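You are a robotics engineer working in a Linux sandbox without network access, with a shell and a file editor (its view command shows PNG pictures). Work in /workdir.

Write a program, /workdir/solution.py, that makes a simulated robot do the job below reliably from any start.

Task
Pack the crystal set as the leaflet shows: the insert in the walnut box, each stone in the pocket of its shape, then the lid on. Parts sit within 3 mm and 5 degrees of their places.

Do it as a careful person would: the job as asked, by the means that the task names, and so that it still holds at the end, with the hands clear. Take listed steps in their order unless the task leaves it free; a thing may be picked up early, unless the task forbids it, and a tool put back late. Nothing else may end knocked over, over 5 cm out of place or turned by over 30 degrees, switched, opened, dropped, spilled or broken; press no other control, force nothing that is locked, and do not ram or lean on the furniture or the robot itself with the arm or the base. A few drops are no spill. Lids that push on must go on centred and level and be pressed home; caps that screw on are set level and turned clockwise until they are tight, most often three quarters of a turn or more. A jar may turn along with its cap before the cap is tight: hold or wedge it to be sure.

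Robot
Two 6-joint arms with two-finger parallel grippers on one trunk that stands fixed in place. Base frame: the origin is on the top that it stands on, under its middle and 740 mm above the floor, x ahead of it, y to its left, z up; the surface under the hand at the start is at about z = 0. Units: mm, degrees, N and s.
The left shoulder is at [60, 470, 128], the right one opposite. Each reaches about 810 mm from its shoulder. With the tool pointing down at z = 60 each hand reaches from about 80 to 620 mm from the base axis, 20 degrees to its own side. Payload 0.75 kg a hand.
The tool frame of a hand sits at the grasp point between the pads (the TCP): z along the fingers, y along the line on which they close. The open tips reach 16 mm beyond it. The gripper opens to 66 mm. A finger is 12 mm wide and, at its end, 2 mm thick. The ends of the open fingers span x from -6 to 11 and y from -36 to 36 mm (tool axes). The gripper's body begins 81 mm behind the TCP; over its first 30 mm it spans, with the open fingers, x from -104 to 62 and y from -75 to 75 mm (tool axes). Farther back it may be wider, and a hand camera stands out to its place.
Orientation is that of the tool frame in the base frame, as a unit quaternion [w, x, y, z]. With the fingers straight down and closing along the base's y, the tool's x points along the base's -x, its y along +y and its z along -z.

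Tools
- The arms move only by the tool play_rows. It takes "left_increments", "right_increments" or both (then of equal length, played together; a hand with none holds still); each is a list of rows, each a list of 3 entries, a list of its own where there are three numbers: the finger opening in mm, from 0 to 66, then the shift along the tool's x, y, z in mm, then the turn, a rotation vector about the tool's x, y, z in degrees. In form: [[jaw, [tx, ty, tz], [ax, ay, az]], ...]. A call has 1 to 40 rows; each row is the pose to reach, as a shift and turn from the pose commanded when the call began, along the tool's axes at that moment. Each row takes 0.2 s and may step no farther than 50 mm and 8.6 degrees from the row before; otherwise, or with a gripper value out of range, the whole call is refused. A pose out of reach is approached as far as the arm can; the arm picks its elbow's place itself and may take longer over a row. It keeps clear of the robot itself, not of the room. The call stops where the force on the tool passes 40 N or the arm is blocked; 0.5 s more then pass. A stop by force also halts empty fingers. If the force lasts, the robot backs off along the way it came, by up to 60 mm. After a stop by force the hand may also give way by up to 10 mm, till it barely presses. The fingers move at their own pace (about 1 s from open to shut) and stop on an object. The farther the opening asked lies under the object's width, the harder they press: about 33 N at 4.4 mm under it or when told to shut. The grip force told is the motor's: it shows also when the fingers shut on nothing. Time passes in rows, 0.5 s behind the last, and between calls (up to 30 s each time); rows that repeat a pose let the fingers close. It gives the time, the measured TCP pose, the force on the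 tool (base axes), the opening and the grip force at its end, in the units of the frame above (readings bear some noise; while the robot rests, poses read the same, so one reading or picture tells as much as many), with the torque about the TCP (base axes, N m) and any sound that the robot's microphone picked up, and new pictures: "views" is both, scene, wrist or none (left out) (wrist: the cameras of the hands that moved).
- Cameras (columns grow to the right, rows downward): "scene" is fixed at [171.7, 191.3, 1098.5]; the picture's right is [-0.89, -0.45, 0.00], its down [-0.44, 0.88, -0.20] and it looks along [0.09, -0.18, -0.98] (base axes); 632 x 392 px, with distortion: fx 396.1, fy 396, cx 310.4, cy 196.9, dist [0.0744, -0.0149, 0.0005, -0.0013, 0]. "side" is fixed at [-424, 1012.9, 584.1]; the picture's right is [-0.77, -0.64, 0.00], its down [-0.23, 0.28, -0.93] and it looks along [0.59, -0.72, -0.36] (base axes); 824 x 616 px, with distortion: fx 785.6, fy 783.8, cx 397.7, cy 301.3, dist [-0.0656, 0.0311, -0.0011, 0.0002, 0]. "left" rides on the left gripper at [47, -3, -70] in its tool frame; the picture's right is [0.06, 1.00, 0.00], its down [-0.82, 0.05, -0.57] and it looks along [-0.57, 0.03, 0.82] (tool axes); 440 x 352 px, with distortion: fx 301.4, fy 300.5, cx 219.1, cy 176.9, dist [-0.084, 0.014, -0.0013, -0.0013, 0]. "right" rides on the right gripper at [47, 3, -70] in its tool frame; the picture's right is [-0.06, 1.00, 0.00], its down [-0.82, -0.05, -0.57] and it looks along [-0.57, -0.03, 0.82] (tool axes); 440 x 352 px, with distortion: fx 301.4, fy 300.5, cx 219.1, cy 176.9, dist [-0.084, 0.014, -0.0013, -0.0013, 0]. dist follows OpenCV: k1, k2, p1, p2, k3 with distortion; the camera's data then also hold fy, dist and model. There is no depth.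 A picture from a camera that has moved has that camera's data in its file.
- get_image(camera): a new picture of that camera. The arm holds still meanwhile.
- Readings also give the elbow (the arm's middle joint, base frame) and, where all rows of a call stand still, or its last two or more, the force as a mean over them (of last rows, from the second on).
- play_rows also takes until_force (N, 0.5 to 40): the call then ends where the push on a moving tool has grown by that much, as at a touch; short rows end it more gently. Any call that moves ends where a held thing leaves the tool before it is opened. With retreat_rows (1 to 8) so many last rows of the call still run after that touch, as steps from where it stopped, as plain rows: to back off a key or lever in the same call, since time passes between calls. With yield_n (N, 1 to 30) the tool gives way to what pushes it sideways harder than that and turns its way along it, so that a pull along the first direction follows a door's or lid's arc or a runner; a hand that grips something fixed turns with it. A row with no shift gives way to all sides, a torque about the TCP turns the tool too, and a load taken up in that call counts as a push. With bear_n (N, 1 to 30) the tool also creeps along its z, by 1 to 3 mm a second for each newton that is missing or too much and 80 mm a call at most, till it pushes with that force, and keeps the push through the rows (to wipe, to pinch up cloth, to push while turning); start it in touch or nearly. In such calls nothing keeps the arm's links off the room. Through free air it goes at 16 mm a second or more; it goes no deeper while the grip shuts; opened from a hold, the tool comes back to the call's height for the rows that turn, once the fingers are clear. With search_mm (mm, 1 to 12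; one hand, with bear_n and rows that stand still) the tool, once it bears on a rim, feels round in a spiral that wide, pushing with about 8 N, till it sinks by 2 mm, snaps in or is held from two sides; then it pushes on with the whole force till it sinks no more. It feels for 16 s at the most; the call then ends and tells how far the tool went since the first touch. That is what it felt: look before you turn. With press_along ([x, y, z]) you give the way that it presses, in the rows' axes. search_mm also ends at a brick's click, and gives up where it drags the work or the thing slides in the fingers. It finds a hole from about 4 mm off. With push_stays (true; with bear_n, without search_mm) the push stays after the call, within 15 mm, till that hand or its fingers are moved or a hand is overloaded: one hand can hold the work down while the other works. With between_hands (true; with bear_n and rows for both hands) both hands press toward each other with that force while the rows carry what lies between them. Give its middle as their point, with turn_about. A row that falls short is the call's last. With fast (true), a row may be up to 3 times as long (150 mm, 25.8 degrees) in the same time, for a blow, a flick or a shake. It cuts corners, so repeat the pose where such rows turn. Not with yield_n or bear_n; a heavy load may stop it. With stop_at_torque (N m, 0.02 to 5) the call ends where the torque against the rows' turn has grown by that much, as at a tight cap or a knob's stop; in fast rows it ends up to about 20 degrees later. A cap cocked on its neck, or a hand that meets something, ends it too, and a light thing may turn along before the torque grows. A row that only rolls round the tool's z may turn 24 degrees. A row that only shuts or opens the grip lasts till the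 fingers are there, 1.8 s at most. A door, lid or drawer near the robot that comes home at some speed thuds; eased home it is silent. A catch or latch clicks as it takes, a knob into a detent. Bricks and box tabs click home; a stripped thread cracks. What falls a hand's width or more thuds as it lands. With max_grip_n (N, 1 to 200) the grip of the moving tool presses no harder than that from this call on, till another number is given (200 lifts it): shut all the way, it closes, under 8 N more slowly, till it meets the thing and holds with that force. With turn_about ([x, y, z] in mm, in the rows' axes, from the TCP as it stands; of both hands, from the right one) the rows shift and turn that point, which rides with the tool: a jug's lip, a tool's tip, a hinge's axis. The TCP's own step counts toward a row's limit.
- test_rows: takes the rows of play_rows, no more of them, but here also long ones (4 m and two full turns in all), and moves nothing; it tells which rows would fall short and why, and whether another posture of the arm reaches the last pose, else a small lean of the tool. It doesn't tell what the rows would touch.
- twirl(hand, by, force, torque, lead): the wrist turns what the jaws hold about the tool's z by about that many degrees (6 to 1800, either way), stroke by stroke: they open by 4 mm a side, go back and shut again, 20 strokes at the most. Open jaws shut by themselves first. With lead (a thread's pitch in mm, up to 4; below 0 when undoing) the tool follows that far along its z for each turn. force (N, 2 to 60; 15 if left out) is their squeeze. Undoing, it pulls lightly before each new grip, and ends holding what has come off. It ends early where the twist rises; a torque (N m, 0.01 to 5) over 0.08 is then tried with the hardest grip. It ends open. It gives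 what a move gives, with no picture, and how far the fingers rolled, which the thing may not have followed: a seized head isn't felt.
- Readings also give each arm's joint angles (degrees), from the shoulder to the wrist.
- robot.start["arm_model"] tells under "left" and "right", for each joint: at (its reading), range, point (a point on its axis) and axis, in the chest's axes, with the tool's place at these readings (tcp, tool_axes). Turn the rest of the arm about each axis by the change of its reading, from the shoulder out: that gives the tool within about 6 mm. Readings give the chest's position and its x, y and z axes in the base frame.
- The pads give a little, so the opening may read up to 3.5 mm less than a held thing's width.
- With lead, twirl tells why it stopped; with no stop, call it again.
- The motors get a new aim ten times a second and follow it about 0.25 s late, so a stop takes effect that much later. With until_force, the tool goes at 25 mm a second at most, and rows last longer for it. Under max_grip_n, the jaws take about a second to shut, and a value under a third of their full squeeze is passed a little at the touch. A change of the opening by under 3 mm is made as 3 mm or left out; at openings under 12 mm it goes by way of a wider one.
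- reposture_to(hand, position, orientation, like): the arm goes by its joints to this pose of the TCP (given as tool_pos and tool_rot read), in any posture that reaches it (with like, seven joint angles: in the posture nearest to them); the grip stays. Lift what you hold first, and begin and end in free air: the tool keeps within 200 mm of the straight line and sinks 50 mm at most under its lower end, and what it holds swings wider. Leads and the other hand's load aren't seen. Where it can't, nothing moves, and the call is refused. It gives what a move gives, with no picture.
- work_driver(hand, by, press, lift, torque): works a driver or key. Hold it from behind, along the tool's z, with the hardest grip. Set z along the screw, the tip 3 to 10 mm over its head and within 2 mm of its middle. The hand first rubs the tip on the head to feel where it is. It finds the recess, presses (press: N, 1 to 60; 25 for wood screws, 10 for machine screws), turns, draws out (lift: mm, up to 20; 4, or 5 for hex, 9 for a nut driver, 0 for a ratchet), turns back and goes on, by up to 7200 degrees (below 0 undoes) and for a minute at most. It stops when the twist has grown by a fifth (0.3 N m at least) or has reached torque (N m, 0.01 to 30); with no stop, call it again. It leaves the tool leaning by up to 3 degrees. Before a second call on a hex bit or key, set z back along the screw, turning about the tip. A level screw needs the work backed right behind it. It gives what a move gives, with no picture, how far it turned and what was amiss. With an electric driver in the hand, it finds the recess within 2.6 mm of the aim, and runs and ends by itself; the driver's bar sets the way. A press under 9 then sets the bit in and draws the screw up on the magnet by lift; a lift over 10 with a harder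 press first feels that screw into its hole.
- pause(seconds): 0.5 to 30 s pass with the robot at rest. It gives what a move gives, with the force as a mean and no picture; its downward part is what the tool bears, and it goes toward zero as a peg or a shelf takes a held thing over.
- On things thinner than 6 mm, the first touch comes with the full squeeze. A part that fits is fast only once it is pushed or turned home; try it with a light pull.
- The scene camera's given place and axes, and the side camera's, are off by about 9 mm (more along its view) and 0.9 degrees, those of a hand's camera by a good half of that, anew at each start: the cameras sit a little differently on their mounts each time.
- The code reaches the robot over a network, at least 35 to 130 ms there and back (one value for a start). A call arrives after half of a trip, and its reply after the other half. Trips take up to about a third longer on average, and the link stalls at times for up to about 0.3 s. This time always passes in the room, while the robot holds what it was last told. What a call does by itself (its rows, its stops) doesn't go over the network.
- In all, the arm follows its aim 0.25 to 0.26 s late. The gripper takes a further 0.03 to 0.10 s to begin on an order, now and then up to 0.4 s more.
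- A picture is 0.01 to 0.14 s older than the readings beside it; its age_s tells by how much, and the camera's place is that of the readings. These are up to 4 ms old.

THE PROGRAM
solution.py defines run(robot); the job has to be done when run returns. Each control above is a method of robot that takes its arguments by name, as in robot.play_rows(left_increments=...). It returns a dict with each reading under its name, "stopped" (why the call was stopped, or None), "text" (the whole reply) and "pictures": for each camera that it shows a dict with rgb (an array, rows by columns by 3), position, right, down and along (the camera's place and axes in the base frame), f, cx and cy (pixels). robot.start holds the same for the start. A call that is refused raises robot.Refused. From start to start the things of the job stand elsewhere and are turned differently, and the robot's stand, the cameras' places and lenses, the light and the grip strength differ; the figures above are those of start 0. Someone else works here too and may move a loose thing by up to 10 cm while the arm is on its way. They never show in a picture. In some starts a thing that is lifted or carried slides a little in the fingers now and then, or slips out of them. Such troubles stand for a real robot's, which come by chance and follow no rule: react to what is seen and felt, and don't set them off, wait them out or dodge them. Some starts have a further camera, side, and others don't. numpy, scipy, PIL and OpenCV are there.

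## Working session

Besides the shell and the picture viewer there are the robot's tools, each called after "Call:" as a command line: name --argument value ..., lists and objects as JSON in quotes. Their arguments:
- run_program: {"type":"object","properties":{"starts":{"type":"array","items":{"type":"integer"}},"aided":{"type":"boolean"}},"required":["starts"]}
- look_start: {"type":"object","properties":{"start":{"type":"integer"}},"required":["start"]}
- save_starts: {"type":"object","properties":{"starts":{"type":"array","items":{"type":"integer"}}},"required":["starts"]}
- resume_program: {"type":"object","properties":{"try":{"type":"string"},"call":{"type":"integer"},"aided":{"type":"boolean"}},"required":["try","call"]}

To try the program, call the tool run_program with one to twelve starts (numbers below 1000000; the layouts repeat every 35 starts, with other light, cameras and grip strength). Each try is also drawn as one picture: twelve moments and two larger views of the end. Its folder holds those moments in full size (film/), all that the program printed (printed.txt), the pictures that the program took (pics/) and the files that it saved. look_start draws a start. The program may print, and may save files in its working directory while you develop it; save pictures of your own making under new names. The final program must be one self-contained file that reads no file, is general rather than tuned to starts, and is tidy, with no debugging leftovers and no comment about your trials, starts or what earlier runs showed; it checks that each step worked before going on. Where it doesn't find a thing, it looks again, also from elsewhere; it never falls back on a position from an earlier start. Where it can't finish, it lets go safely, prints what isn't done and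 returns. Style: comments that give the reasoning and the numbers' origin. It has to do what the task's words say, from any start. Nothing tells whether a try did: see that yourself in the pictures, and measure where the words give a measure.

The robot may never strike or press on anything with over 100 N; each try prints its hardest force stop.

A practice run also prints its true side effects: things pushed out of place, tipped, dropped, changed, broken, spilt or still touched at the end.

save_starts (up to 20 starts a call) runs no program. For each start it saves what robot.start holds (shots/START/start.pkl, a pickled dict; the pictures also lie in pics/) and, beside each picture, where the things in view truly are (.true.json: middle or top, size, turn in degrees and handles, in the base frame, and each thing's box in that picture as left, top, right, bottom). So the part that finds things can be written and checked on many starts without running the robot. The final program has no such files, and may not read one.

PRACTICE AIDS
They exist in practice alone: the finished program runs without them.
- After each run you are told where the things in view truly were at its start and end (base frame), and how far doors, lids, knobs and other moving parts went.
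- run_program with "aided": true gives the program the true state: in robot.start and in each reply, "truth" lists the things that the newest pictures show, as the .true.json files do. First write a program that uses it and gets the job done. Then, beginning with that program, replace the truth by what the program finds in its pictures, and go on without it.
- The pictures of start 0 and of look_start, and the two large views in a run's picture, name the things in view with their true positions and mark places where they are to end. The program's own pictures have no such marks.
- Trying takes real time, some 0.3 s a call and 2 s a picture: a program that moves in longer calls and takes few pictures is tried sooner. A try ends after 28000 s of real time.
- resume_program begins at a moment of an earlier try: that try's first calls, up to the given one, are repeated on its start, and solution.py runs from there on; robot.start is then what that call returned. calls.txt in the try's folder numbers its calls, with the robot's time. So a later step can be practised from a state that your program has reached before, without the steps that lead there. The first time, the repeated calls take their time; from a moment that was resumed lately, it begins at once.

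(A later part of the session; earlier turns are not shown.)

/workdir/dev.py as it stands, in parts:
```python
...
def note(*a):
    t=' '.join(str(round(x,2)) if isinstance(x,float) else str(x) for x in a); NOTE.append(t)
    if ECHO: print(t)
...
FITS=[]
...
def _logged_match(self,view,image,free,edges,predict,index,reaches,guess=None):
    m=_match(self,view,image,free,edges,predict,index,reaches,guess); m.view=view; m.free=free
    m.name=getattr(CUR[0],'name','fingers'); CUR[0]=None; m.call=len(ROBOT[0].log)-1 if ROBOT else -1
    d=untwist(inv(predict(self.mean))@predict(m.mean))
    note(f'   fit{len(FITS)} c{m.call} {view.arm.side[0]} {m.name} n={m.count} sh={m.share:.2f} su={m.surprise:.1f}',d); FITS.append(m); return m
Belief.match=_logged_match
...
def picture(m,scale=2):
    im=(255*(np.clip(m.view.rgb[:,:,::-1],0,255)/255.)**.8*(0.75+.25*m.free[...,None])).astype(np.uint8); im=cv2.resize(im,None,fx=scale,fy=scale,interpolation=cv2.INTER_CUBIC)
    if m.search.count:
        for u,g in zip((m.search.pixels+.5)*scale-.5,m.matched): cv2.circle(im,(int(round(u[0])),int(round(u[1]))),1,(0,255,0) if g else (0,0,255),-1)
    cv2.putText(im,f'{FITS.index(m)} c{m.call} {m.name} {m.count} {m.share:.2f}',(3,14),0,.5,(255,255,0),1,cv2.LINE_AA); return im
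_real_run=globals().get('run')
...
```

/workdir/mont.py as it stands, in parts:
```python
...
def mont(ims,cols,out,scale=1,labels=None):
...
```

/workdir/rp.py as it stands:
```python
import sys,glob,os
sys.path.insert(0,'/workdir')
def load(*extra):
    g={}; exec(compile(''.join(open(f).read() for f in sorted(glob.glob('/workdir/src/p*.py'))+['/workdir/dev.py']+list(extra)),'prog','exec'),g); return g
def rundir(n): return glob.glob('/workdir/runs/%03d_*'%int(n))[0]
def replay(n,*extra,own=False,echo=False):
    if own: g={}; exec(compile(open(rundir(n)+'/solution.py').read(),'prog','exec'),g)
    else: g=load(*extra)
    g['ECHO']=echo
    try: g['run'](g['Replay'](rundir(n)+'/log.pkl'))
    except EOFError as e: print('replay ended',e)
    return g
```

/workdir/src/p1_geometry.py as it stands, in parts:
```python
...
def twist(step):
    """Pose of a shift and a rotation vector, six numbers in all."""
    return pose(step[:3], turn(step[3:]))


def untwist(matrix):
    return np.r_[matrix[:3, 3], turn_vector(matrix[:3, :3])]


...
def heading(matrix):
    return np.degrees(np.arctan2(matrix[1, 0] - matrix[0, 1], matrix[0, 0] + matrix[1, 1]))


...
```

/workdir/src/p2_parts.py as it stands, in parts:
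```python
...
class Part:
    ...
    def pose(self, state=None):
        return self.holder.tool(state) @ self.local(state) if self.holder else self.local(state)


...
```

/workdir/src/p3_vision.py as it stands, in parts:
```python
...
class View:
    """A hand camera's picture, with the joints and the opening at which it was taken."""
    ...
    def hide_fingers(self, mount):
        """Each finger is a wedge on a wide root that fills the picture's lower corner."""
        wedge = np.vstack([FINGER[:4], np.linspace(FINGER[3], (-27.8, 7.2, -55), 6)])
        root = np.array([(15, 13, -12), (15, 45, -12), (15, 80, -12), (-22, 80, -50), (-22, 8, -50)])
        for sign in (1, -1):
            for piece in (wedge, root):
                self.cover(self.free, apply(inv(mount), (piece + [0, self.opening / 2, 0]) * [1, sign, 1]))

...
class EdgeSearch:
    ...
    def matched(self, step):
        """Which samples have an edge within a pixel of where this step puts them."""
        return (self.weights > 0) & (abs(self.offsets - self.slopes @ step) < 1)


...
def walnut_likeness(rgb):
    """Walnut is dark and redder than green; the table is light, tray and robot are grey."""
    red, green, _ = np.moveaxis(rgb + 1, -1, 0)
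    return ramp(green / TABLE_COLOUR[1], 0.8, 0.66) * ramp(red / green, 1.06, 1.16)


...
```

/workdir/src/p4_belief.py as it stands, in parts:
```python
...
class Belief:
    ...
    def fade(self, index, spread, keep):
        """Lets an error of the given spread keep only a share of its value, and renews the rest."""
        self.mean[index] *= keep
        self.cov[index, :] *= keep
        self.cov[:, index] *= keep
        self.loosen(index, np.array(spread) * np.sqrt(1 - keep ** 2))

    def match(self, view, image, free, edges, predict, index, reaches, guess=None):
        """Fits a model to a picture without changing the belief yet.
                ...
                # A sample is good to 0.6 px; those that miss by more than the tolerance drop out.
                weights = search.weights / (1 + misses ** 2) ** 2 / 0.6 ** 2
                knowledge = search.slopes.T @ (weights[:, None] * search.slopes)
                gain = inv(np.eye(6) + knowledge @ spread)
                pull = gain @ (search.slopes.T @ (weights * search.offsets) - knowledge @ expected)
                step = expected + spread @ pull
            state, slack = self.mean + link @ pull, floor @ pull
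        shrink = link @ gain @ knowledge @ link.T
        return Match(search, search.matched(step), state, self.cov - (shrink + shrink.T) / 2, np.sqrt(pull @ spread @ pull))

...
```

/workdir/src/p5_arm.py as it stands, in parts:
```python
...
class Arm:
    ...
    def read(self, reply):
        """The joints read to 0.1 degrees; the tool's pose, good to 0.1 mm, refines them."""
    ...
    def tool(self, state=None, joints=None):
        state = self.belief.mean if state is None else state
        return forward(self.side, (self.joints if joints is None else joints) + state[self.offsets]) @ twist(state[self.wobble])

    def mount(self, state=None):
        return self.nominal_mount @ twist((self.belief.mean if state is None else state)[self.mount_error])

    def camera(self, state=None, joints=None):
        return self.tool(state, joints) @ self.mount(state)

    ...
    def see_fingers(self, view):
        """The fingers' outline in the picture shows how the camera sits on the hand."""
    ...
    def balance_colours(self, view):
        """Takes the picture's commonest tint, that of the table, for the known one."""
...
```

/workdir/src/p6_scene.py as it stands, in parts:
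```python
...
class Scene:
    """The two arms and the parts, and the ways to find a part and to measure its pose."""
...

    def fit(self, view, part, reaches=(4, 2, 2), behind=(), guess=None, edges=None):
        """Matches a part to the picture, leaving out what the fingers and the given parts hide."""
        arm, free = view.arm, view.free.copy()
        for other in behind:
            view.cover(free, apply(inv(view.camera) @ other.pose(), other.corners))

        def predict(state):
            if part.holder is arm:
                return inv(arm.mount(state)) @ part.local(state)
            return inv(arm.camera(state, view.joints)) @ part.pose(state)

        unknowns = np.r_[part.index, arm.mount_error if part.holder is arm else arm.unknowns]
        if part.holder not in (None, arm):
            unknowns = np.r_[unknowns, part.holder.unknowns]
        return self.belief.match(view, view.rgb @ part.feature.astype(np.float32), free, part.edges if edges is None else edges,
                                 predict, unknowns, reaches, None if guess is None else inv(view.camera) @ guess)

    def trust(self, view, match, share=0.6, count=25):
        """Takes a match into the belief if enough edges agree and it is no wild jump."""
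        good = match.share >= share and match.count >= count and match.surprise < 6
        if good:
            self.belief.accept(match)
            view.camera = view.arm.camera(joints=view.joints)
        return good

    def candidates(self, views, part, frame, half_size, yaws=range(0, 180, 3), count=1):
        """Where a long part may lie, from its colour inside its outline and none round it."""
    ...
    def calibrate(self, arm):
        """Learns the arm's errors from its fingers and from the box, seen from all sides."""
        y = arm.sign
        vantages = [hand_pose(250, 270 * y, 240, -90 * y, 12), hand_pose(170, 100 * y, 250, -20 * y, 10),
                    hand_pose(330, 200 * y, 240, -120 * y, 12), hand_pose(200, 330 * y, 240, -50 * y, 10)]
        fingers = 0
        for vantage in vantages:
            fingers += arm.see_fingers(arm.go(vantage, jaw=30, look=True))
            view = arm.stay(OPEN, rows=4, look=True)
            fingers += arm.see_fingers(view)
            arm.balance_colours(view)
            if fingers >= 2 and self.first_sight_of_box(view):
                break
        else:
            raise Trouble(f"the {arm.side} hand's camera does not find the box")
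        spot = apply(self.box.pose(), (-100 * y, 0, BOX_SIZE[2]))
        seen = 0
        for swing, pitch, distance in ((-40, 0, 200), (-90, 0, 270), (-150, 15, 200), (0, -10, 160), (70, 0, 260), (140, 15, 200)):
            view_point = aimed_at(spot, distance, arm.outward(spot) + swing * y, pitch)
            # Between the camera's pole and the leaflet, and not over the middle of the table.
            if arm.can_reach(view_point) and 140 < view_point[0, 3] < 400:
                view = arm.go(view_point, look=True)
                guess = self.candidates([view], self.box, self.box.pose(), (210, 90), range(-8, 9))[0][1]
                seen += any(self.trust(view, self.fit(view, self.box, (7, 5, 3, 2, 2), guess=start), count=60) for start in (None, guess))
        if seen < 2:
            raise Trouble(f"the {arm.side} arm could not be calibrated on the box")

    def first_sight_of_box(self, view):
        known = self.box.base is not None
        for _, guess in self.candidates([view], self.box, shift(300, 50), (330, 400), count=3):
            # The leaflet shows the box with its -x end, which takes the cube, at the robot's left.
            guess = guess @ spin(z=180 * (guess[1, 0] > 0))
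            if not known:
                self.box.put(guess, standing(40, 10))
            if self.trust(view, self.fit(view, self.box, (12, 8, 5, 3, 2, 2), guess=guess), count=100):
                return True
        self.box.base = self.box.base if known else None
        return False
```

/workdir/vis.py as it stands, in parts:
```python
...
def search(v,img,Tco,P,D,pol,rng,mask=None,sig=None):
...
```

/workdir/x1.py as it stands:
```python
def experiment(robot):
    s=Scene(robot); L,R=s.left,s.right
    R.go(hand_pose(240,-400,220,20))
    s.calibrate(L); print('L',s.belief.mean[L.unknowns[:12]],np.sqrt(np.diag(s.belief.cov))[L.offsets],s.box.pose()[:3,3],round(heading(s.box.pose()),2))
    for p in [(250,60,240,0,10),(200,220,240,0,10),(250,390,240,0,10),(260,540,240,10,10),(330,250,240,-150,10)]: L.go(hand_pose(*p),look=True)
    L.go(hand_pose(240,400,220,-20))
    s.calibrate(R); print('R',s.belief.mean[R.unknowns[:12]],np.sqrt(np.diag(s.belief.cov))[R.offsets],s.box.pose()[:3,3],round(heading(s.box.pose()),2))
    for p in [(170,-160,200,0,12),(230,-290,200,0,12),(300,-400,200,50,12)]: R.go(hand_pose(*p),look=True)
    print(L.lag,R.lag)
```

Call:
run_program --starts '[0,6,9,15,24,29]' --aided true

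```text
start 0: the program crashed; ended at 29 s after 10 calls; force stops 0; side effects: none; picture: runs/006_start0/film.png
truly, at the start (base frame, mm): pocket insert middle [369.0, 217.0, 11.0], turned -8.0 degrees; jasper cube middle [342.0, -324.0, 15.0], turned -48.0 degrees; carnelian drop middle [257.0, -288.0, 15.0], turned 7.0 degrees; calcite star middle [231.0, -380.0, 15.0], turned -53.0 degrees; aventurine heart middle [367.0, -232.0, 15.0], turned -98.0 degrees; amazonite oval middle [199.0, -318.0, 15.0], turned -3.0 degrees; lapis diamond middle [286.0, -352.0, 15.0], turned -88.0 degrees; amethyst point middle [312.0, -261.0, 18.0], turned -43.0 degrees; walnut lid middle [518.0, 392.0, 17.0], turned -147.0 degrees; sorting tray middle [299.0, -306.0, 5.0], turned -63.0 degrees; walnut box middle [274.0, 10.0, 10.0], turned -90.0 degrees; leaflet middle [628.0, 10.0, 133.0], turned -90.0 degrees; barrel bead middle [258.0, -509.0, 22.0], turned -90.0 degrees; faceted bead middle [370.0, -565.0, 18.0], turned -90.0 degrees; wheel bead middle [314.0, -565.0, 15.0], turned -90.0 degrees; bead board middle [314.0, -565.0, 7.0], turned -90.0 degrees
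truly, at the end (base frame, mm): pocket insert middle [369.0, 217.0, 11.0], turned -8.0 degrees; jasper cube middle [342.0, -324.0, 15.0], turned -48.0 degrees; carnelian drop middle [257.0, -288.0, 15.0], turned 7.0 degrees; calcite star middle [231.0, -380.0, 15.0], turned -53.0 degrees; aventurine heart middle [367.0, -232.0, 15.0], turned -98.0 degrees; amazonite oval middle [199.0, -318.0, 15.0], turned -3.0 degrees; lapis diamond middle [286.0, -352.0, 15.0], turned -88.0 degrees; amethyst point middle [312.0, -261.0, 18.0], turned -43.0 degrees; walnut lid middle [518.0, 392.0, 17.0], turned -147.0 degrees; walnut box middle [274.0, 10.0, 10.0], turned -90.0 degrees; barrel bead middle [258.0, -509.0, 22.0], turned -90.0 degrees; sorting tray middle [299.0, -306.0, 5.0], turned -63.0 degrees; round bead middle [258.0, -565.0, 19.0], turned -90.0 degrees; wheel bead middle [314.0, -565.0, 15.0], turned -90.0 degrees; bead board middle [314.0, -565.0, 7.0], turned -90.0 degrees; faceted bead middle [370.0, -565.0, 18.0], turned -90.0 degrees
calls 11 pics 9 real 36 sim 29.4
Traceback (most recent call last):
  File "solution.py", line 833, in run
    try: (globals().get('experiment') or _real_run)(r)
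         ~~~~~~~~~~~~~~~~~~~~~~~~~~~~~~~~~~~~~~~~~~^^^
  File "solution.py", line 841, in experiment
    s.calibrate(L); print('L',s.belief.mean[L.unknowns[:12]],np.sqrt(np.diag(s.belief.cov))[L.offsets],s.box.pose()[:3,3],round(heading(s.box.pose()),2))
    ~~~~~~~~~~~^^^
  File "solution.py", line 770, in calibrate
    raise Trouble(f"the {arm.side} arm could not be calibrated on the box")
<run_path>.Trouble: the left arm could not be calibrated on the box

start 6: the program ran to its end; ended at 90 s after 30 calls; force stops 0; side effects: none; picture: runs/006_start6/film.png
truly, at the start (base frame, mm): pocket insert middle [458.0, 164.0, 11.0], turned -85.0 degrees; jasper cube middle [358.0, -268.0, 15.0], turned -85.0 degrees; carnelian drop middle [311.0, -188.0, 15.0], turned -30.0 degrees; calcite star middle [235.0, -246.0, 15.0], turned -90.0 degrees; aventurine heart middle [433.0, -210.0, 15.0], turned -135.0 degrees; amazonite oval middle [247.0, -177.0, 15.0], turned -40.0 degrees; lapis diamond middle [296.0, -257.0, 15.0], turned -125.0 degrees; amethyst point middle [372.0, -199.0, 18.0], turned -80.0 degrees; walnut lid middle [363.0, 267.0, 17.0], turned -89.0 degrees; walnut box middle [274.0, 60.0, 10.0], turned -90.0 degrees; sorting tray middle [334.0, -228.0, 5.0], turned -100.0 degrees; leaflet middle [622.0, 88.0, 133.0], turned -92.0 degrees; barrel bead middle [258.0, -459.0, 22.0], turned -90.0 degrees; bead board middle [314.0, -515.0, 7.0], turned -90.0 degrees
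truly, at the end (base frame, mm): pocket insert middle [458.0, 164.0, 11.0], turned -85.0 degrees; jasper cube middle [358.0, -268.0, 15.0], turned -85.0 degrees; carnelian drop middle [311.0, -188.0, 15.0], turned -30.0 degrees; calcite star middle [235.0, -246.0, 15.0], turned -90.0 degrees; aventurine heart middle [433.0, -210.0, 15.0], turned -135.0 degrees; amazonite oval middle [247.0, -177.0, 15.0], turned -40.0 degrees; lapis diamond middle [296.0, -257.0, 15.0], turned -125.0 degrees; amethyst point middle [372.0, -199.0, 18.0], turned -80.0 degrees; walnut lid middle [363.0, 267.0, 17.0], turned -89.0 degrees; barrel bead middle [258.0, -459.0, 22.0], turned -90.0 degrees; wheel bead middle [314.0, -515.0, 15.0], turned -90.0 degrees; faceted bead middle [370.0, -515.0, 18.0], turned -90.0 degrees; bead board middle [314.0, -515.0, 7.0], turned -90.0 degrees; sorting tray middle [334.0, -228.0, 5.0], turned -100.0 degrees; faceted bead middle [370.0, -571.0, 18.0], turned -90.0 degrees; walnut box middle [274.0, 60.0, 10.0], turned -90.0 degrees
L [ -0.01   0.22  -0.4   -0.31  -1.72  -0.36  -1.08  -3.95 -12.71  -0.34   0.38   0.23] [0.69 0.28 0.34 0.08 0.13 0.26] [280.32  59.46   0.02] -90.37
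R [-0.53  0.33 -0.3  -0.95  1.15 -1.07  0.37  1.01  1.78  0.24  0.23  0.08] [0.12 0.18 0.27 0.08 0.14 0.18] [278.3  56.7   0. ] -90.64
[[ 0.15  0.52  0.67 -0.09  0.14  0.65]
 [ 0.53 -0.78 -0.14 -0.49 -0.3   0.27]] [[ 0.    1.04  0.36  0.36  0.45  0.06]
 [-0.18 -0.55 -0.34 -0.28 -0.21 -0.32]]
calls 31 pics 25 real 94 sim 89.6

start 9: the program crashed; ended at 78 s after 27 calls; force stops 0; side effects: none; picture: runs/006_start9/film.png
truly, at the start (base frame, mm): pocket insert middle [345.0, 40.0, 11.0], turned 111.0 degrees; jasper cube middle [341.0, -378.0, 15.0], turned -73.0 degrees; carnelian drop middle [278.0, -310.0, 15.0], turned -18.0 degrees; calcite star middle [216.0, -383.0, 15.0], turned -78.0 degrees; aventurine heart middle [402.0, -305.0, 15.0], turned -123.0 degrees; amazonite oval middle [213.0, -313.0, 15.0], turned -28.0 degrees; lapis diamond middle [278.0, -381.0, 15.0], turned -113.0 degrees; amethyst point middle [340.0, -308.0, 18.0], turned -68.0 degrees; walnut lid middle [377.0, 366.0, 17.0], turned 117.0 degrees; leaflet middle [543.0, -33.0, 133.0], turned -90.0 degrees; sorting tray middle [309.0, -345.0, 5.0], turned -88.0 degrees; walnut box middle [224.0, -40.0, 10.0], turned -90.0 degrees; faceted bead middle [320.0, -615.0, 18.0], turned -90.0 degrees; barrel bead middle [208.0, -559.0, 22.0], turned -90.0 degrees; wheel bead middle [264.0, -615.0, 15.0], turned -90.0 degrees; bead board middle [264.0, -615.0, 7.0], turned -90.0 degrees
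truly, at the end (base frame, mm): pocket insert middle [345.0, 40.0, 11.0], turned 111.0 degrees; jasper cube middle [341.0, -378.0, 15.0], turned -73.0 degrees; carnelian drop middle [278.0, -310.0, 15.0], turned -18.0 degrees; calcite star middle [216.0, -383.0, 15.0], turned -78.0 degrees; aventurine heart middle [402.0, -305.0, 15.0], turned -123.0 degrees; amazonite oval middle [213.0, -313.0, 15.0], turned -28.0 degrees; lapis diamond middle [278.0, -381.0, 15.0], turned -113.0 degrees; amethyst point middle [340.0, -308.0, 18.0], turned -68.0 degrees; walnut lid middle [377.0, 366.0, 17.0], turned 117.0 degrees; walnut box middle [224.0, -40.0, 10.0], turned -90.0 degrees; sorting tray middle [309.0, -345.0, 5.0], turned -88.0 degrees; leaflet middle [543.0, -33.0, 133.0], turned -90.0 degrees
L [ 0.45 -0.41 -0.27 -4.67  2.31  3.77 -1.02 -1.18  9.76 -0.39  0.35  0.1 ] [0.67 0.21 0.3  0.08 0.14 0.19] [209.51 -47.21  -0.  ] -90.68
calls 28 pics 22 real 83 sim 78.5
Traceback (most recent call last):
  File "solution.py", line 833, in run
    try: (globals().get('experiment') or _real_run)(r)
         ~~~~~~~~~~~~~~~~~~~~~~~~~~~~~~~~~~~~~~~~~~^^^
  File "solution.py", line 844, in experiment
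    s.calibrate(R); print('R',s.belief.mean[R.unknowns[:12]],np.sqrt(np.diag(s.belief.cov))[R.offsets],s.box.pose()[:3,3],round(heading(s.box.pose()),2))
    ~~~~~~~~~~~^^^
  File "solution.py", line 770, in calibrate
    raise Trouble(f"the {arm.side} arm could not be calibrated on the box")
<run_path>.Trouble: the right arm could not be calibrated on the box

start 15: the program ran to its end; ended at 102 s after 34 calls; force stops 0; side effects: none; picture: runs/006_start15/film.png
truly, at the start (base frame, mm): pocket insert middle [261.0, 349.0, 11.0], turned 2.0 degrees; jasper cube middle [313.0, -191.0, 15.0], turned -77.0 degrees; carnelian drop middle [256.0, -118.0, 15.0], turned -22.0 degrees; calcite star middle [188.0, -186.0, 15.0], turned -82.0 degrees; aventurine heart middle [379.0, -123.0, 15.0], turned -127.0 degrees; amazonite oval middle [190.0, -116.0, 15.0], turned -32.0 degrees; lapis diamond middle [250.0, -189.0, 15.0], turned -117.0 degrees; amethyst point middle [317.0, -121.0, 18.0], turned -72.0 degrees; walnut lid middle [290.0, 524.0, 17.0], turned 131.0 degrees; walnut box middle [224.0, 110.0, 10.0], turned -90.0 degrees; sorting tray middle [284.0, -155.0, 5.0], turned -92.0 degrees; leaflet middle [560.0, -9.0, 133.0], turned -88.0 degrees
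truly, at the end (base frame, mm): pocket insert middle [261.0, 349.0, 11.0], turned 2.0 degrees; jasper cube middle [313.0, -191.0, 15.0], turned -77.0 degrees; carnelian drop middle [256.0, -118.0, 15.0], turned -22.0 degrees; calcite star middle [188.0, -186.0, 15.0], turned -82.0 degrees; aventurine heart middle [379.0, -123.0, 15.0], turned -127.0 degrees; amazonite oval middle [190.0, -116.0, 15.0], turned -32.0 degrees; lapis diamond middle [250.0, -189.0, 15.0], turned -117.0 degrees; amethyst point middle [317.0, -121.0, 18.0], turned -72.0 degrees; walnut lid middle [290.0, 524.0, 17.0], turned 131.0 degrees; faceted bead middle [320.0, -465.0, 18.0], turned -90.0 degrees; barrel bead middle [208.0, -409.0, 22.0], turned -90.0 degrees; wheel bead middle [264.0, -465.0, 15.0], turned -90.0 degrees; bead board middle [264.0, -465.0, 7.0], turned -90.0 degrees; round bead middle [208.0, -465.0, 19.0], turned -90.0 degrees; faceted bead middle [320.0, -521.0, 18.0], turned -90.0 degrees; wheel bead middle [264.0, -521.0, 15.0], turned -90.0 degrees
L [-0.16  0.02  0.01  1.23  1.41  3.71  2.62 -4.7   9.77 -0.12  0.62  0.32] [0.68 0.29 0.29 0.08 0.11 0.28] [220.29 112.24  -0.03] -90.07
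R [ 1.04  0.46 -0.34 -3.46  0.88  1.25  0.62 -4.84 -1.86  0.15  0.16 -0.39] [0.11 0.17 0.27 0.08 0.13 0.17] [221.96 108.6   -0.04] -89.89
[[-0.04  0.86  0.59  0.34 -0.    0.11]
 [-0.04 -0.58 -0.33 -0.18 -0.39 -0.11]] [[-0.32  0.75  0.78  0.61  0.11 -0.31]
 [ 0.02 -0.95 -0.13 -0.23 -0.27 -0.09]]
calls 35 pics 29 real 105 sim 101.7

start 24: the program crashed; ended at 30 s after 10 calls; force stops 0; side effects: none; picture: runs/006_start24/film.png
truly, at the start (base frame, mm): pocket insert middle [253.0, 286.0, 11.0], turned 169.0 degrees; jasper cube middle [303.0, -315.0, 15.0], turned -70.0 degrees; carnelian drop middle [237.0, -249.0, 15.0], turned -15.0 degrees; calcite star middle [178.0, -326.0, 15.0], turned -75.0 degrees; aventurine heart middle [360.0, -239.0, 15.0], turned -120.0 degrees; amazonite oval middle [172.0, -256.0, 15.0], turned -25.0 degrees; lapis diamond middle [240.0, -320.0, 15.0], turned -110.0 degrees; amethyst point middle [299.0, -245.0, 18.0], turned -65.0 degrees; walnut lid middle [424.0, 415.0, 17.0], turned -172.0 degrees; walnut box middle [274.0, 10.0, 10.0], turned -90.0 degrees; sorting tray middle [270.0, -283.0, 5.0], turned -85.0 degrees; leaflet middle [554.0, -73.0, 133.0], turned -98.0 degrees; barrel bead middle [258.0, -509.0, 22.0], turned -90.0 degrees; wheel bead middle [314.0, -565.0, 15.0], turned -90.0 degrees; round bead middle [258.0, -565.0, 19.0], turned -90.0 degrees
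truly, at the end (base frame, mm): pocket insert middle [253.0, 286.0, 11.0], turned 169.0 degrees; jasper cube middle [303.0, -315.0, 15.0], turned -70.0 degrees; carnelian drop middle [237.0, -249.0, 15.0], turned -15.0 degrees; calcite star middle [178.0, -326.0, 15.0], turned -75.0 degrees; aventurine heart middle [360.0, -239.0, 15.0], turned -120.0 degrees; amazonite oval middle [172.0, -256.0, 15.0], turned -25.0 degrees; lapis diamond middle [240.0, -320.0, 15.0], turned -110.0 degrees; amethyst point middle [299.0, -245.0, 18.0], turned -65.0 degrees; walnut lid middle [424.0, 415.0, 17.0], turned -172.0 degrees; walnut box middle [274.0, 10.0, 10.0], turned -90.0 degrees; barrel bead middle [258.0, -509.0, 22.0], turned -90.0 degrees; sorting tray middle [270.0, -283.0, 5.0], turned -85.0 degrees; round bead middle [258.0, -565.0, 19.0], turned -90.0 degrees; wheel bead middle [314.0, -565.0, 15.0], turned -90.0 degrees; bead board middle [314.0, -565.0, 7.0], turned -90.0 degrees; faceted bead middle [370.0, -565.0, 18.0], turned -90.0 degrees
calls 11 pics 9 real 32 sim 29.8
Traceback (most recent call last):
  File "solution.py", line 833, in run
    try: (globals().get('experiment') or _real_run)(r)
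         ~~~~~~~~~~~~~~~~~~~~~~~~~~~~~~~~~~~~~~~~~~^^^
  File "solution.py", line 841, in experiment
    s.calibrate(L); print('L',s.belief.mean[L.unknowns[:12]],np.sqrt(np.diag(s.belief.cov))[L.offsets],s.box.pose()[:3,3],round(heading(s.box.pose()),2))
    ~~~~~~~~~~~^^^
  File "solution.py", line 770, in calibrate
    raise Trouble(f"the {arm.side} arm could not be calibrated on the box")
<run_path>.Trouble: the left arm could not be calibrated on the box

start 29: the program crashed; ended at 30 s after 10 calls; force stops 0; side effects: none; picture: runs/006_start29/film.png
truly, at the start (base frame, mm): pocket insert middle [462.0, 235.0, 11.0], turned 8.0 degrees; jasper cube middle [317.0, -313.0, 15.0], turned -59.0 degrees; carnelian drop middle [240.0, -261.0, 15.0], turned -4.0 degrees; calcite star middle [197.0, -347.0, 15.0], turned -64.0 degrees; aventurine heart middle [360.0, -228.0, 15.0], turned -109.0 degrees; amazonite oval middle [178.0, -280.0, 15.0], turned -14.0 degrees; lapis diamond middle [256.0, -330.0, 15.0], turned -99.0 degrees; amethyst point middle [300.0, -245.0, 18.0], turned -54.0 degrees; walnut lid middle [439.0, 404.0, 17.0], turned 12.0 degrees; walnut box middle [274.0, 10.0, 10.0], turned -90.0 degrees; sorting tray middle [279.0, -288.0, 5.0], turned -74.0 degrees; leaflet middle [567.0, -69.0, 133.0], turned -89.0 degrees; barrel bead middle [258.0, -509.0, 22.0], turned -90.0 degrees
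truly, at the end (base frame, mm): pocket insert middle [462.0, 235.0, 11.0], turned 8.0 degrees; jasper cube middle [317.0, -313.0, 15.0], turned -59.0 degrees; carnelian drop middle [240.0, -261.0, 15.0], turned -4.0 degrees; calcite star middle [197.0, -347.0, 15.0], turned -64.0 degrees; aventurine heart middle [360.0, -228.0, 15.0], turned -109.0 degrees; amazonite oval middle [178.0, -280.0, 15.0], turned -14.0 degrees; lapis diamond middle [256.0, -330.0, 15.0], turned -99.0 degrees; amethyst point middle [300.0, -245.0, 18.0], turned -54.0 degrees; walnut lid middle [439.0, 404.0, 17.0], turned 12.0 degrees; walnut box middle [274.0, 10.0, 10.0], turned -90.0 degrees; barrel bead middle [258.0, -509.0, 22.0], turned -90.0 degrees; sorting tray middle [279.0, -288.0, 5.0], turned -74.0 degrees; round bead middle [258.0, -565.0, 19.0], turned -90.0 degrees; wheel bead middle [314.0, -565.0, 15.0], turned -90.0 degrees; bead board middle [314.0, -565.0, 7.0], turned -90.0 degrees; faceted bead middle [370.0, -565.0, 18.0], turned -90.0 degrees
calls 11 pics 9 real 33 sim 30.2
Traceback (most recent call last):
  File "solution.py", line 833, in run
    try: (globals().get('experiment') or _real_run)(r)
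         ~~~~~~~~~~~~~~~~~~~~~~~~~~~~~~~~~~~~~~~~~~^^^
  File "solution.py", line 841, in experiment
    s.calibrate(L); print('L',s.belief.mean[L.unknowns[:12]],np.sqrt(np.diag(s.belief.cov))[L.offsets],s.box.pose()[:3,3],round(heading(s.box.pose()),2))
    ~~~~~~~~~~~^^^
  File "solution.py", line 770, in calibrate
    raise Trouble(f"the {arm.side} arm could not be calibrated on the box")
<run_path>.Trouble: the left arm could not be calibrated on the box
```

```bash
cd /workdir
sed -i "s|def rundir(n): .*|def rundir(n): return glob.glob('/workdir/runs/%s*'%n)[0]|" rp.py
for s in 0 24 9; do grep -v fingers runs/006_start$s/notes.txt | tail -11; echo; done
cat > v1.py <<'E'
from rp import *
from mont import *
ims=[]
for n in ('006_start0','006_start24','006_start9'):
    g=load('x1.py')
    try: g['run'](g['Replay'](rundir(n)+'/log.pkl'))
    except Exception as e: print(e)
    F=[m for m in g['FITS'] if m.name=='box']
    if n=='006_start9': F=[m for m in F if m.view.arm.side=='right']
    ims+=[g['picture'](m,1.5) for m in F[:1]+F[2:5:2]]
mont(ims,3,'tmp/a.png')
E
python v1.py
```

```text
   fit10 c4 l box n=338 sh=0.60 su=10.7 [ 4.77  7.    4.56  0.82  1.12 -1.53]
   fit11 c5 l box n=136 sh=0.27 su=5.9 [-5.27  3.51 -3.69  0.84  0.65  0.66]
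   fit12 c5 l box n=341 sh=0.79 su=17.2 [14.71 10.61  1.35  0.54 -1.02  1.65]
   fit13 c6 l box n=89 sh=0.32 su=1.6 [-1.21  3.47  0.24  0.63  0.28 -0.32]
   fit14 c6 l box n=175 sh=0.56 su=5.5 [-3.38 19.22  3.57  1.45  1.57  0.36]
   fit15 c8 l box n=60 sh=0.18 su=2.2 [ 0.97  1.95  2.03  0.36 -0.1   0.11]
   fit16 c8 l box n=230 sh=0.70 su=11.7 [ 4.84  6.4   1.01  1.74  2.52 -2.18]
   fit17 c9 l box n=161 sh=0.38 su=4.8 [-1.22  4.54  1.29 -0.16  0.97 -0.76]
   fit18 c9 l box n=287 sh=0.72 su=7.2 [ 7.77 22.37  6.67  1.61  0.65 -1.07]
   fit19 c10 l box n=56 sh=0.23 su=1.7 [ 0.34 -0.04  2.32 -0.11  0.12 -0.15]
   fit20 c10 l box n=119 sh=0.53 su=4.3 [ 0.02 14.78  4.    2.34  0.15 -0.58]

   fit10 c4 l box n=262 sh=0.46 su=7.4 [ 7.81 -4.79  7.69 -0.84 -0.66  0.34]
   fit11 c5 l box n=367 sh=0.84 su=9.4 [ 4.12 -6.11 -1.62  0.33  1.22  0.98]
   fit12 c5 l box n=360 sh=0.91 su=13.5 [25.81 -5.5  -1.43 -0.02  0.08  1.51]
   fit13 c6 l box n=147 sh=0.55 su=3.6 [ 2.4  -2.69  3.41 -0.57  0.04  0.47]
   fit14 c6 l box n=143 sh=0.62 su=18.9 [28.87 -2.06  5.77 -1.79 -2.03  1.15]
   fit15 c8 l box n=86 sh=0.22 su=3.1 [ 2.62 -5.91  2.29 -0.12  0.01 -0.28]
   fit16 c8 l box n=284 sh=0.76 su=12.4 [  9.12 -10.09   1.74   0.3    1.6   -2.09]
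   fit17 c9 l box n=322 sh=0.78 su=7.0 [-2.03 -0.28  5.69  0.77  1.3  -0.68]
   fit18 c9 l box n=223 sh=0.58 su=12.4 [16.83  1.84 -0.02  1.92 -1.34 -1.38]
   fit19 c10 l box n=64 sh=0.29 su=4.2 [ 4.17 -5.31  5.59 -1.16  0.13 -0.53]
   fit20 c10 l box n=113 sh=0.60 su=19.0 [ 28.12 -10.85   5.73  -2.23  -1.46  -0.41]

   fit27 c21 r box n=393 sh=0.70 su=10.7 [-3.7   5.42  2.21  0.29 -1.7   0.97]
   fit28 c22 r box n=328 sh=0.93 su=6.6 [ 4.24  3.31  2.53 -0.72 -0.69  0.15]
   fit29 c22 r box n=363 sh=0.91 su=22.8 [22.77  3.1   2.24 -1.1  -1.4   0.43]
   fit30 c23 r box n=71 sh=0.26 su=3.8 [-1.2  -0.09 -2.65 -0.48 -0.11 -0.45]
   fit31 c23 r box n=157 sh=0.59 su=16.4 [21.19 11.13  3.88 -1.69  1.1  -0.18]
   fit32 c25 r box n=80 sh=0.20 su=4.8 [-6.23 -0.25  3.24  1.33  0.33  0.39]
   fit33 c25 r box n=422 sh=0.80 su=11.2 [-2.47  5.89  0.66  0.04 -2.03  1.22]
   fit34 c26 r box n=132 sh=0.35 su=1.7 [-0.07 -1.37 -0.72 -0.08 -0.41  0.25]
   fit35 c26 r box n=411 sh=1.00 su=19.4 [20.83 13.88  6.61  0.08 -2.42  0.65]
   fit36 c27 r box n=53 sh=0.24 su=2.9 [-3.93  0.28  0.56  0.54  0.18  0.18]
   fit37 c27 r box n=226 sh=0.89 su=19.9 [17.9   4.39  2.96 -0.32 -1.79  1.36]

calls 11 pics 9 real 1 sim 29.4
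the left arm could not be calibrated on the box
calls 11 pics 9 real 1 sim 29.8
the left arm could not be calibrated on the box
L [ 0.45 -0.41 -0.27 -4.67  2.31  3.77 -1.02 -1.18  9.76 -0.39  0.35  0.1 ] [0.67 0.21 0.3  0.08 0.14 0.19] [209.51 -47.21  -0.  ] -90.68
calls 28 pics 22 real 2 sim 78.5
the right arm could not be calibrated on the box
```

View /workdir/tmp/a.png

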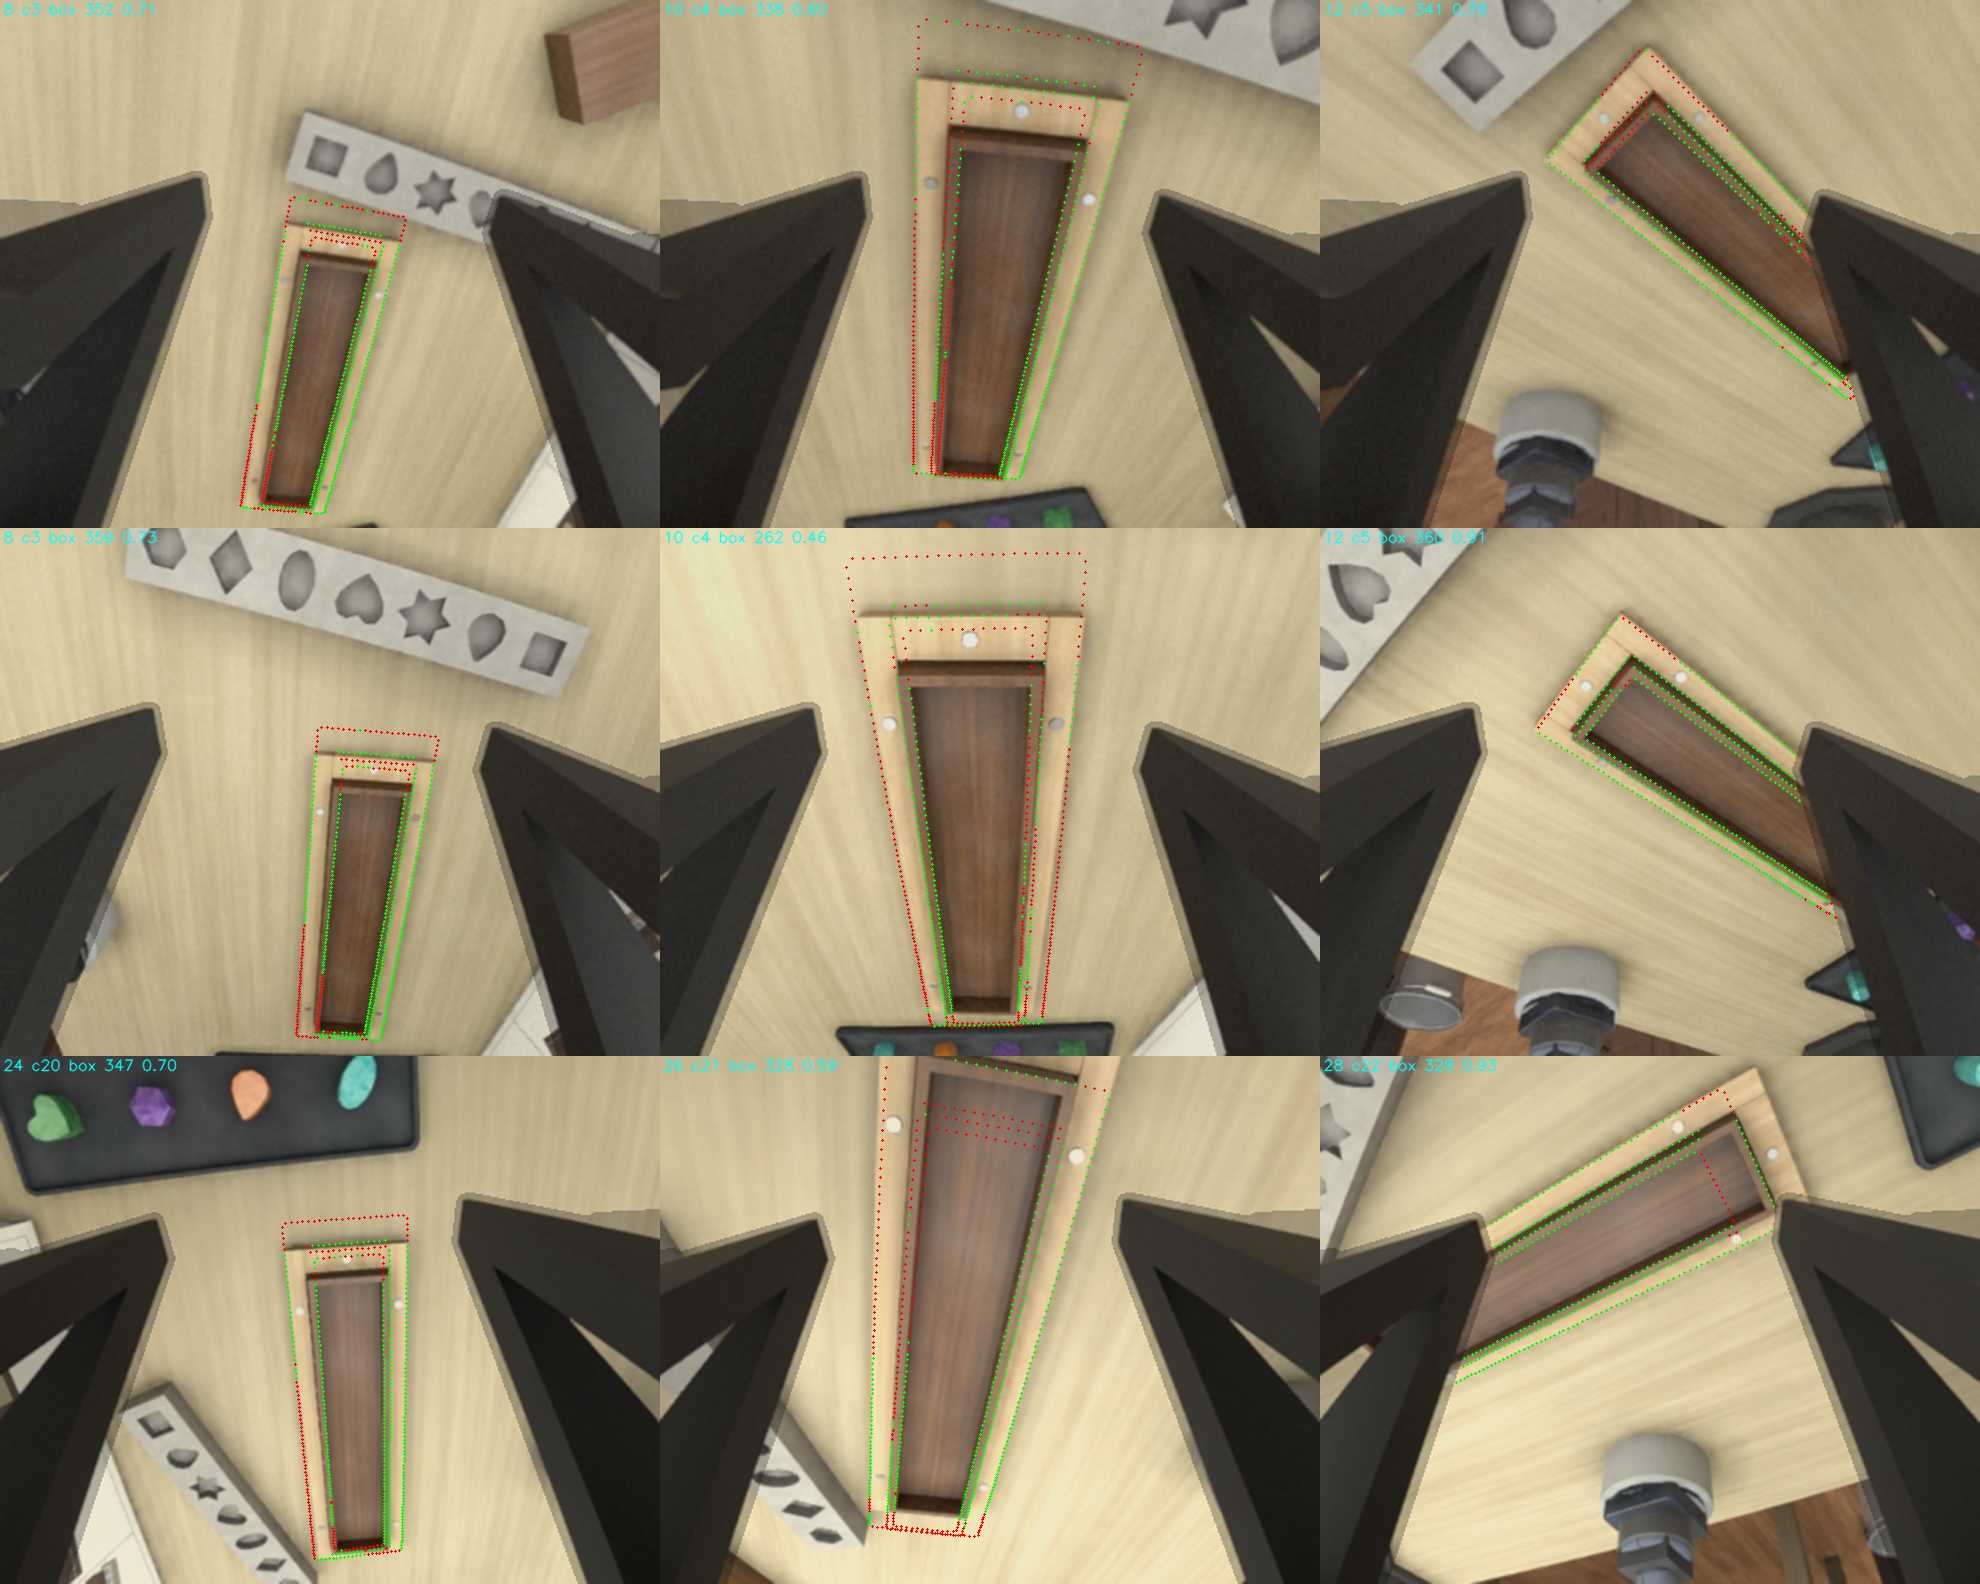

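```bash
cd /workdir && python - <<'E'
s=open('src/p4_belief.py').read()
s=s[:s.index("        return Match(search, search.matched(step)")]+'''        return Match(search, search.matched(step), predict(state) @ twist(slack), state, self.cov - (shrink + shrink.T) / 2, pull, spread)

    def accept(self, match):
        self.mean, self.cov = match.mean, match.cov


class Match:
    """A fit, and the measures by which it is judged."""

    def __init__(self, search, matched, placed, mean, cov, pull, spread):
        self.search, self.matched, self.placed, self.mean, self.cov = search, matched, placed, mean, cov
        self.count = int(matched.sum())
        self.share = self.count / max(search.count, 1)
        self.surprise = np.sqrt(pull @ spread @ pull)       # how many sigmas it moves the belief
        # The share of agreement in the worst direction: a long part that has slid along its
        # length still matches on most of its outline, but not at its ends.
        agreed, visible = (rows.T @ rows + inv(spread) for rows in (search.slopes[matched], search.slopes))
        self.support = np.linalg.eigvals(solve(visible, agreed)).real.min()


'''
open('src/p4_belief.py','w').write(s)
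s=open('src/p6_scene.py').read()
s=s.replace("behind=(), guess=None, edges=None):","behind=(), guess=None, image=None, edges=None):")
s=s.replace('''        return self.belief.match(view, view.rgb @ part.feature.astype(np.float32), free, part.edges if edges is None else edges,
                                 predict, unknowns, reaches, None if guess is None else inv(view.camera) @ guess)
''','''        image = view.rgb @ part.feature.astype(np.float32) if image is None else image
        return self.belief.match(view, image, free, part.edges if edges is None else edges, predict, unknowns, reaches, guess)

    def fit_box(self, view, guess=None):
        """The dark outline has no look-alikes near it, so it can be sought from far off first."""
        outline = self.box.edges[np.maximum(self.box.edges["facing"], self.box.edges["averted"]) > 0].copy()
        outline["facing"] = np.maximum(outline["facing"], 0)
        light = cv2.GaussianBlur(100 * (1 - walnut_likeness(view.rgb)).astype(np.float32), (0, 0), 1)
        rough = self.fit(view, self.box, (40, 25, 12, 6), guess=guess, image=light, edges=outline)
        return self.fit(view, self.box, (3, 2, 2), guess=rough.placed)
''')
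s=s.replace('''                guess = self.candidates([view], self.box, self.box.pose(), (210, 90), range(-8, 9))[0][1]
                seen += any(self.trust(view, self.fit(view, self.box, (7, 5, 3, 2, 2), guess=start), count=60) for start in (None, guess))
''','''                seen += self.trust(view, self.fit_box(view), count=60)
''')
s=s.replace("self.fit(view, self.box, (12, 8, 5, 3, 2, 2), guess=guess), count=100","self.fit_box(view, inv(view.camera) @ guess), count=100")
s=s.replace("match.count >= count and match.surprise < 6","match.support >= share / 2 and match.count >= count and match.surprise < 6")
open('src/p6_scene.py','w').write(s)
s=open('dev.py').read()
s=s.replace("sh={m.share:.2f} su=","sh={m.share:.2f}/{m.support:.2f} su=").replace("{m.share:.2f}',(3,14)","{m.share:.2f}/{m.support:.2f}',(3,14)")
open('dev.py','w').write(s)
E
cat > v2.py <<'E'
from rp import *
from mont import *
import pickle
globals().update(load())
def views(n):
    log=pickle.load(open(rundir(n)+'/log.pkl','rb'))
    class Rb: start=log[0][2]
    s=Scene(Rb)
    def gen():
        for k,(name,kw,r) in enumerate(log[1:],1):
            a=s.left if 'left_increments' in kw else s.right
            b=a.tool(); a.read(r); gone=untwist(inv(b)@a.tool()); s.belief.fade(a.wobble,a.WOBBLE,0.98*np.exp(-norm(gone[:3])/200-norm(gone[3:])/90))
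            if r['pictures']:
                v=View(r['pictures'][a.side],a); v.camera=a.camera(); v.hide_fingers(a.mount()); v.k=k; v.truth={t['name']:t for t in r.get('truth',[])}; yield v
    return s,gen(),log
def calibrated(n,echo=False):
    s,G,log=views(n); cnt={'left':0,'right':0}; out=[]
    for v in G:
        a=v.arm; cnt[a.side]+=1; c=cnt[a.side]; v.n=c; out.append(v)
        if c<=2: a.see_fingers(v)
        if c==2: a.balance_colours(v); ok=s.first_sight_of_box(v)
        if c>2:
            ok=s.trust(v,s.fit_box(v),count=60)
        if c>=2 and echo: m=FITS[-1]; print(f'{a.side[0]}{m.count}:{m.share:.2f}/{m.support:.2f}/{m.surprise:.1f}'+('' if ok else '!'),end=' ')
    return s,out,log
if __name__=='__main__':
    for n in sorted(glob.glob('runs/006*')):
        s,V,log=calibrated(n[5:],True); print('\n',n,s.box.pose()[:3,3],round(heading(s.box.pose()),2),s.belief.mean[s.left.offsets],s.belief.mean[s.right.offsets],s.left.balance,s.right.balance)
E
python v2.py
```

```text
l464:0.94/0.43/1.9 l424:0.75/0.32/3.5 l443:0.99/0.70/1.4 l237:0.94/0.69/1.2 l279:0.95/0.83/1.3 l355:1.00/0.99/0.7 l162:0.88/0.72/0.6 
 runs/006_start0 [272.15   3.86   0.01] -91.39 [-0.42 -0.29  0.06 -1.91 -2.23 -6.16] [0. 0. 0. 0. 0. 0.] [0.91 0.95 0.89] [1. 1. 1.]
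l486:0.99/0.87/1.2 l461:0.82/0.42/2.4 l378:1.00/1.00/1.7 l270:1.00/1.00/1.6 l393:0.94/0.38/1.9 l412:1.00/1.00/1.8 l201:0.87/0.74/1.2 l344:0.75/0.65/1.6 l442:1.00/1.00/1.4 l118:0.91/0.84/1.9 l0:0.00/1.00/0.0! l527:1.00/0.99/1.5 r215:0.89/0.71/1.7 r202:1.00/1.00/1.8 r271:1.00/0.99/2.5 r357:1.00/1.00/1.4 r351:0.99/0.99/1.2 r474:0.84/0.65/1.9 r393:0.97/0.73/2.4 r259:1.00/1.00/1.7 r436:0.94/0.58/1.4 r413:1.00/0.98/2.1 r225:0.88/0.73/0.8 r104:1.00/1.00/0.9 r0:0.00/1.00/0.0! r0:0.00/1.00/0.0! 
 runs/006_start15 [221.08 110.34  -0.07] -89.79 [-0.24  0.43 -0.43  1.15  1.51  3.35] [ 1.18  0.71 -0.71 -3.45  0.96  1.3 ] [1.14 1.14 1.06] [1.09 1.09 1.05]
l470:0.95/0.53/2.2 l499:0.88/0.55/1.6 l405:1.00/0.98/0.8 l221:0.94/0.68/0.7 l357:0.99/0.56/1.9 l365:1.00/1.00/1.6 l164:0.88/0.72/1.0 
 runs/006_start24 [270.04   2.44   0.02] -91.31 [ 0.09  0.01 -0.63 -4.07 -0.83  1.12] [0. 0. 0. 0. 0. 0.] [0.88 0.88 0.86] [1. 1. 1.]
l470:0.95/0.53/2.0 l487:0.86/0.48/2.0 l468:0.99/0.85/1.4 l180:0.81/0.68/1.0 l362:0.95/0.48/2.2 l310:1.00/0.99/0.8 l149:0.89/0.73/0.9 
 runs/006_start29 [275.68   4.16   0.02] -90.68 [ 0.12  0.11 -0.78 -2.63 -1.1   1.35] [0. 0. 0. 0. 0. 0.] [0.95 0.98 0.95] [1. 1. 1.]
l482:0.98/0.80/0.9 l209:0.37/0.03/8.4! l388:1.00/0.98/0.5 l293:1.00/1.00/1.2 l382:0.99/0.72/2.0 l444:1.00/1.00/1.2 l210:0.85/0.79/0.4 l567:1.00/0.99/0.6 l312:1.00/1.00/0.6 l149:1.00/1.00/1.0 l0:0.00/1.00/0.0! l306:1.00/0.98/1.3 r293:0.87/0.68/1.1 r468:0.83/0.61/1.0 r345:1.00/1.00/1.2 r206:0.73/0.02/2.6! r443:0.95/0.58/1.5 r395:1.00/1.00/1.9 r215:0.90/0.78/0.9 r135:1.00/1.00/0.4 r22:1.00/1.00/0.6! r0:0.00/1.00/0.0! 
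 runs/006_start6 [277.99  57.56  -0.01] -90.59 [-0.39  0.28 -0.52 -0.34 -1.68 -0.54] [-0.46  0.42 -0.43 -0.94  1.16 -1.05] [0.9  0.93 0.92] [0.88 0.9  0.88]
l383:0.86/0.67/3.3 l465:0.96/0.65/2.4 l372:0.97/0.73/2.2 l256:1.00/1.00/0.7 l395:0.83/0.62/2.4 l112:0.29/0.13/5.6! l223:0.95/0.88/0.7 l163:0.73/0.66/1.6 l165:1.00/1.00/0.7 l0:0.00/1.00/0.0! l0:0.00/1.00/0.0! l406:1.00/0.99/1.5 r497:0.88/0.69/3.5 r454:0.87/0.54/3.8 r383:0.97/0.71/1.7 r239:0.90/0.72/2.6 r468:0.92/0.35/2.8 r413:1.00/1.00/3.4 r223:0.88/0.73/2.1 
 runs/006_start9 [221.49 -41.34  -0.  ] -89.37 [ 1.87 -0.8   0.22 -4.58  2.23  3.81] [-0.87 -0.99  0.89  3.22 -0.35 -1.51] [0.85 0.85 0.77] [0.93 0.89 0.79]
```

```bash
cd /workdir && cat > v3.py <<'E'
from v2 import *
ims=[]
for n,ks in(('006_start9',(0,1,4,5,12,16)),('006_start6',(1,15))):
    FITS.clear(); s,V,log=calibrated(n); F=[m for m in FITS if m.name=='box'][1::2]
    ims+=[picture(F[k],1.1) for k in ks]
mont(ims,4,'tmp/a.png')
E
python v3.py
```

```text
(no output)
```

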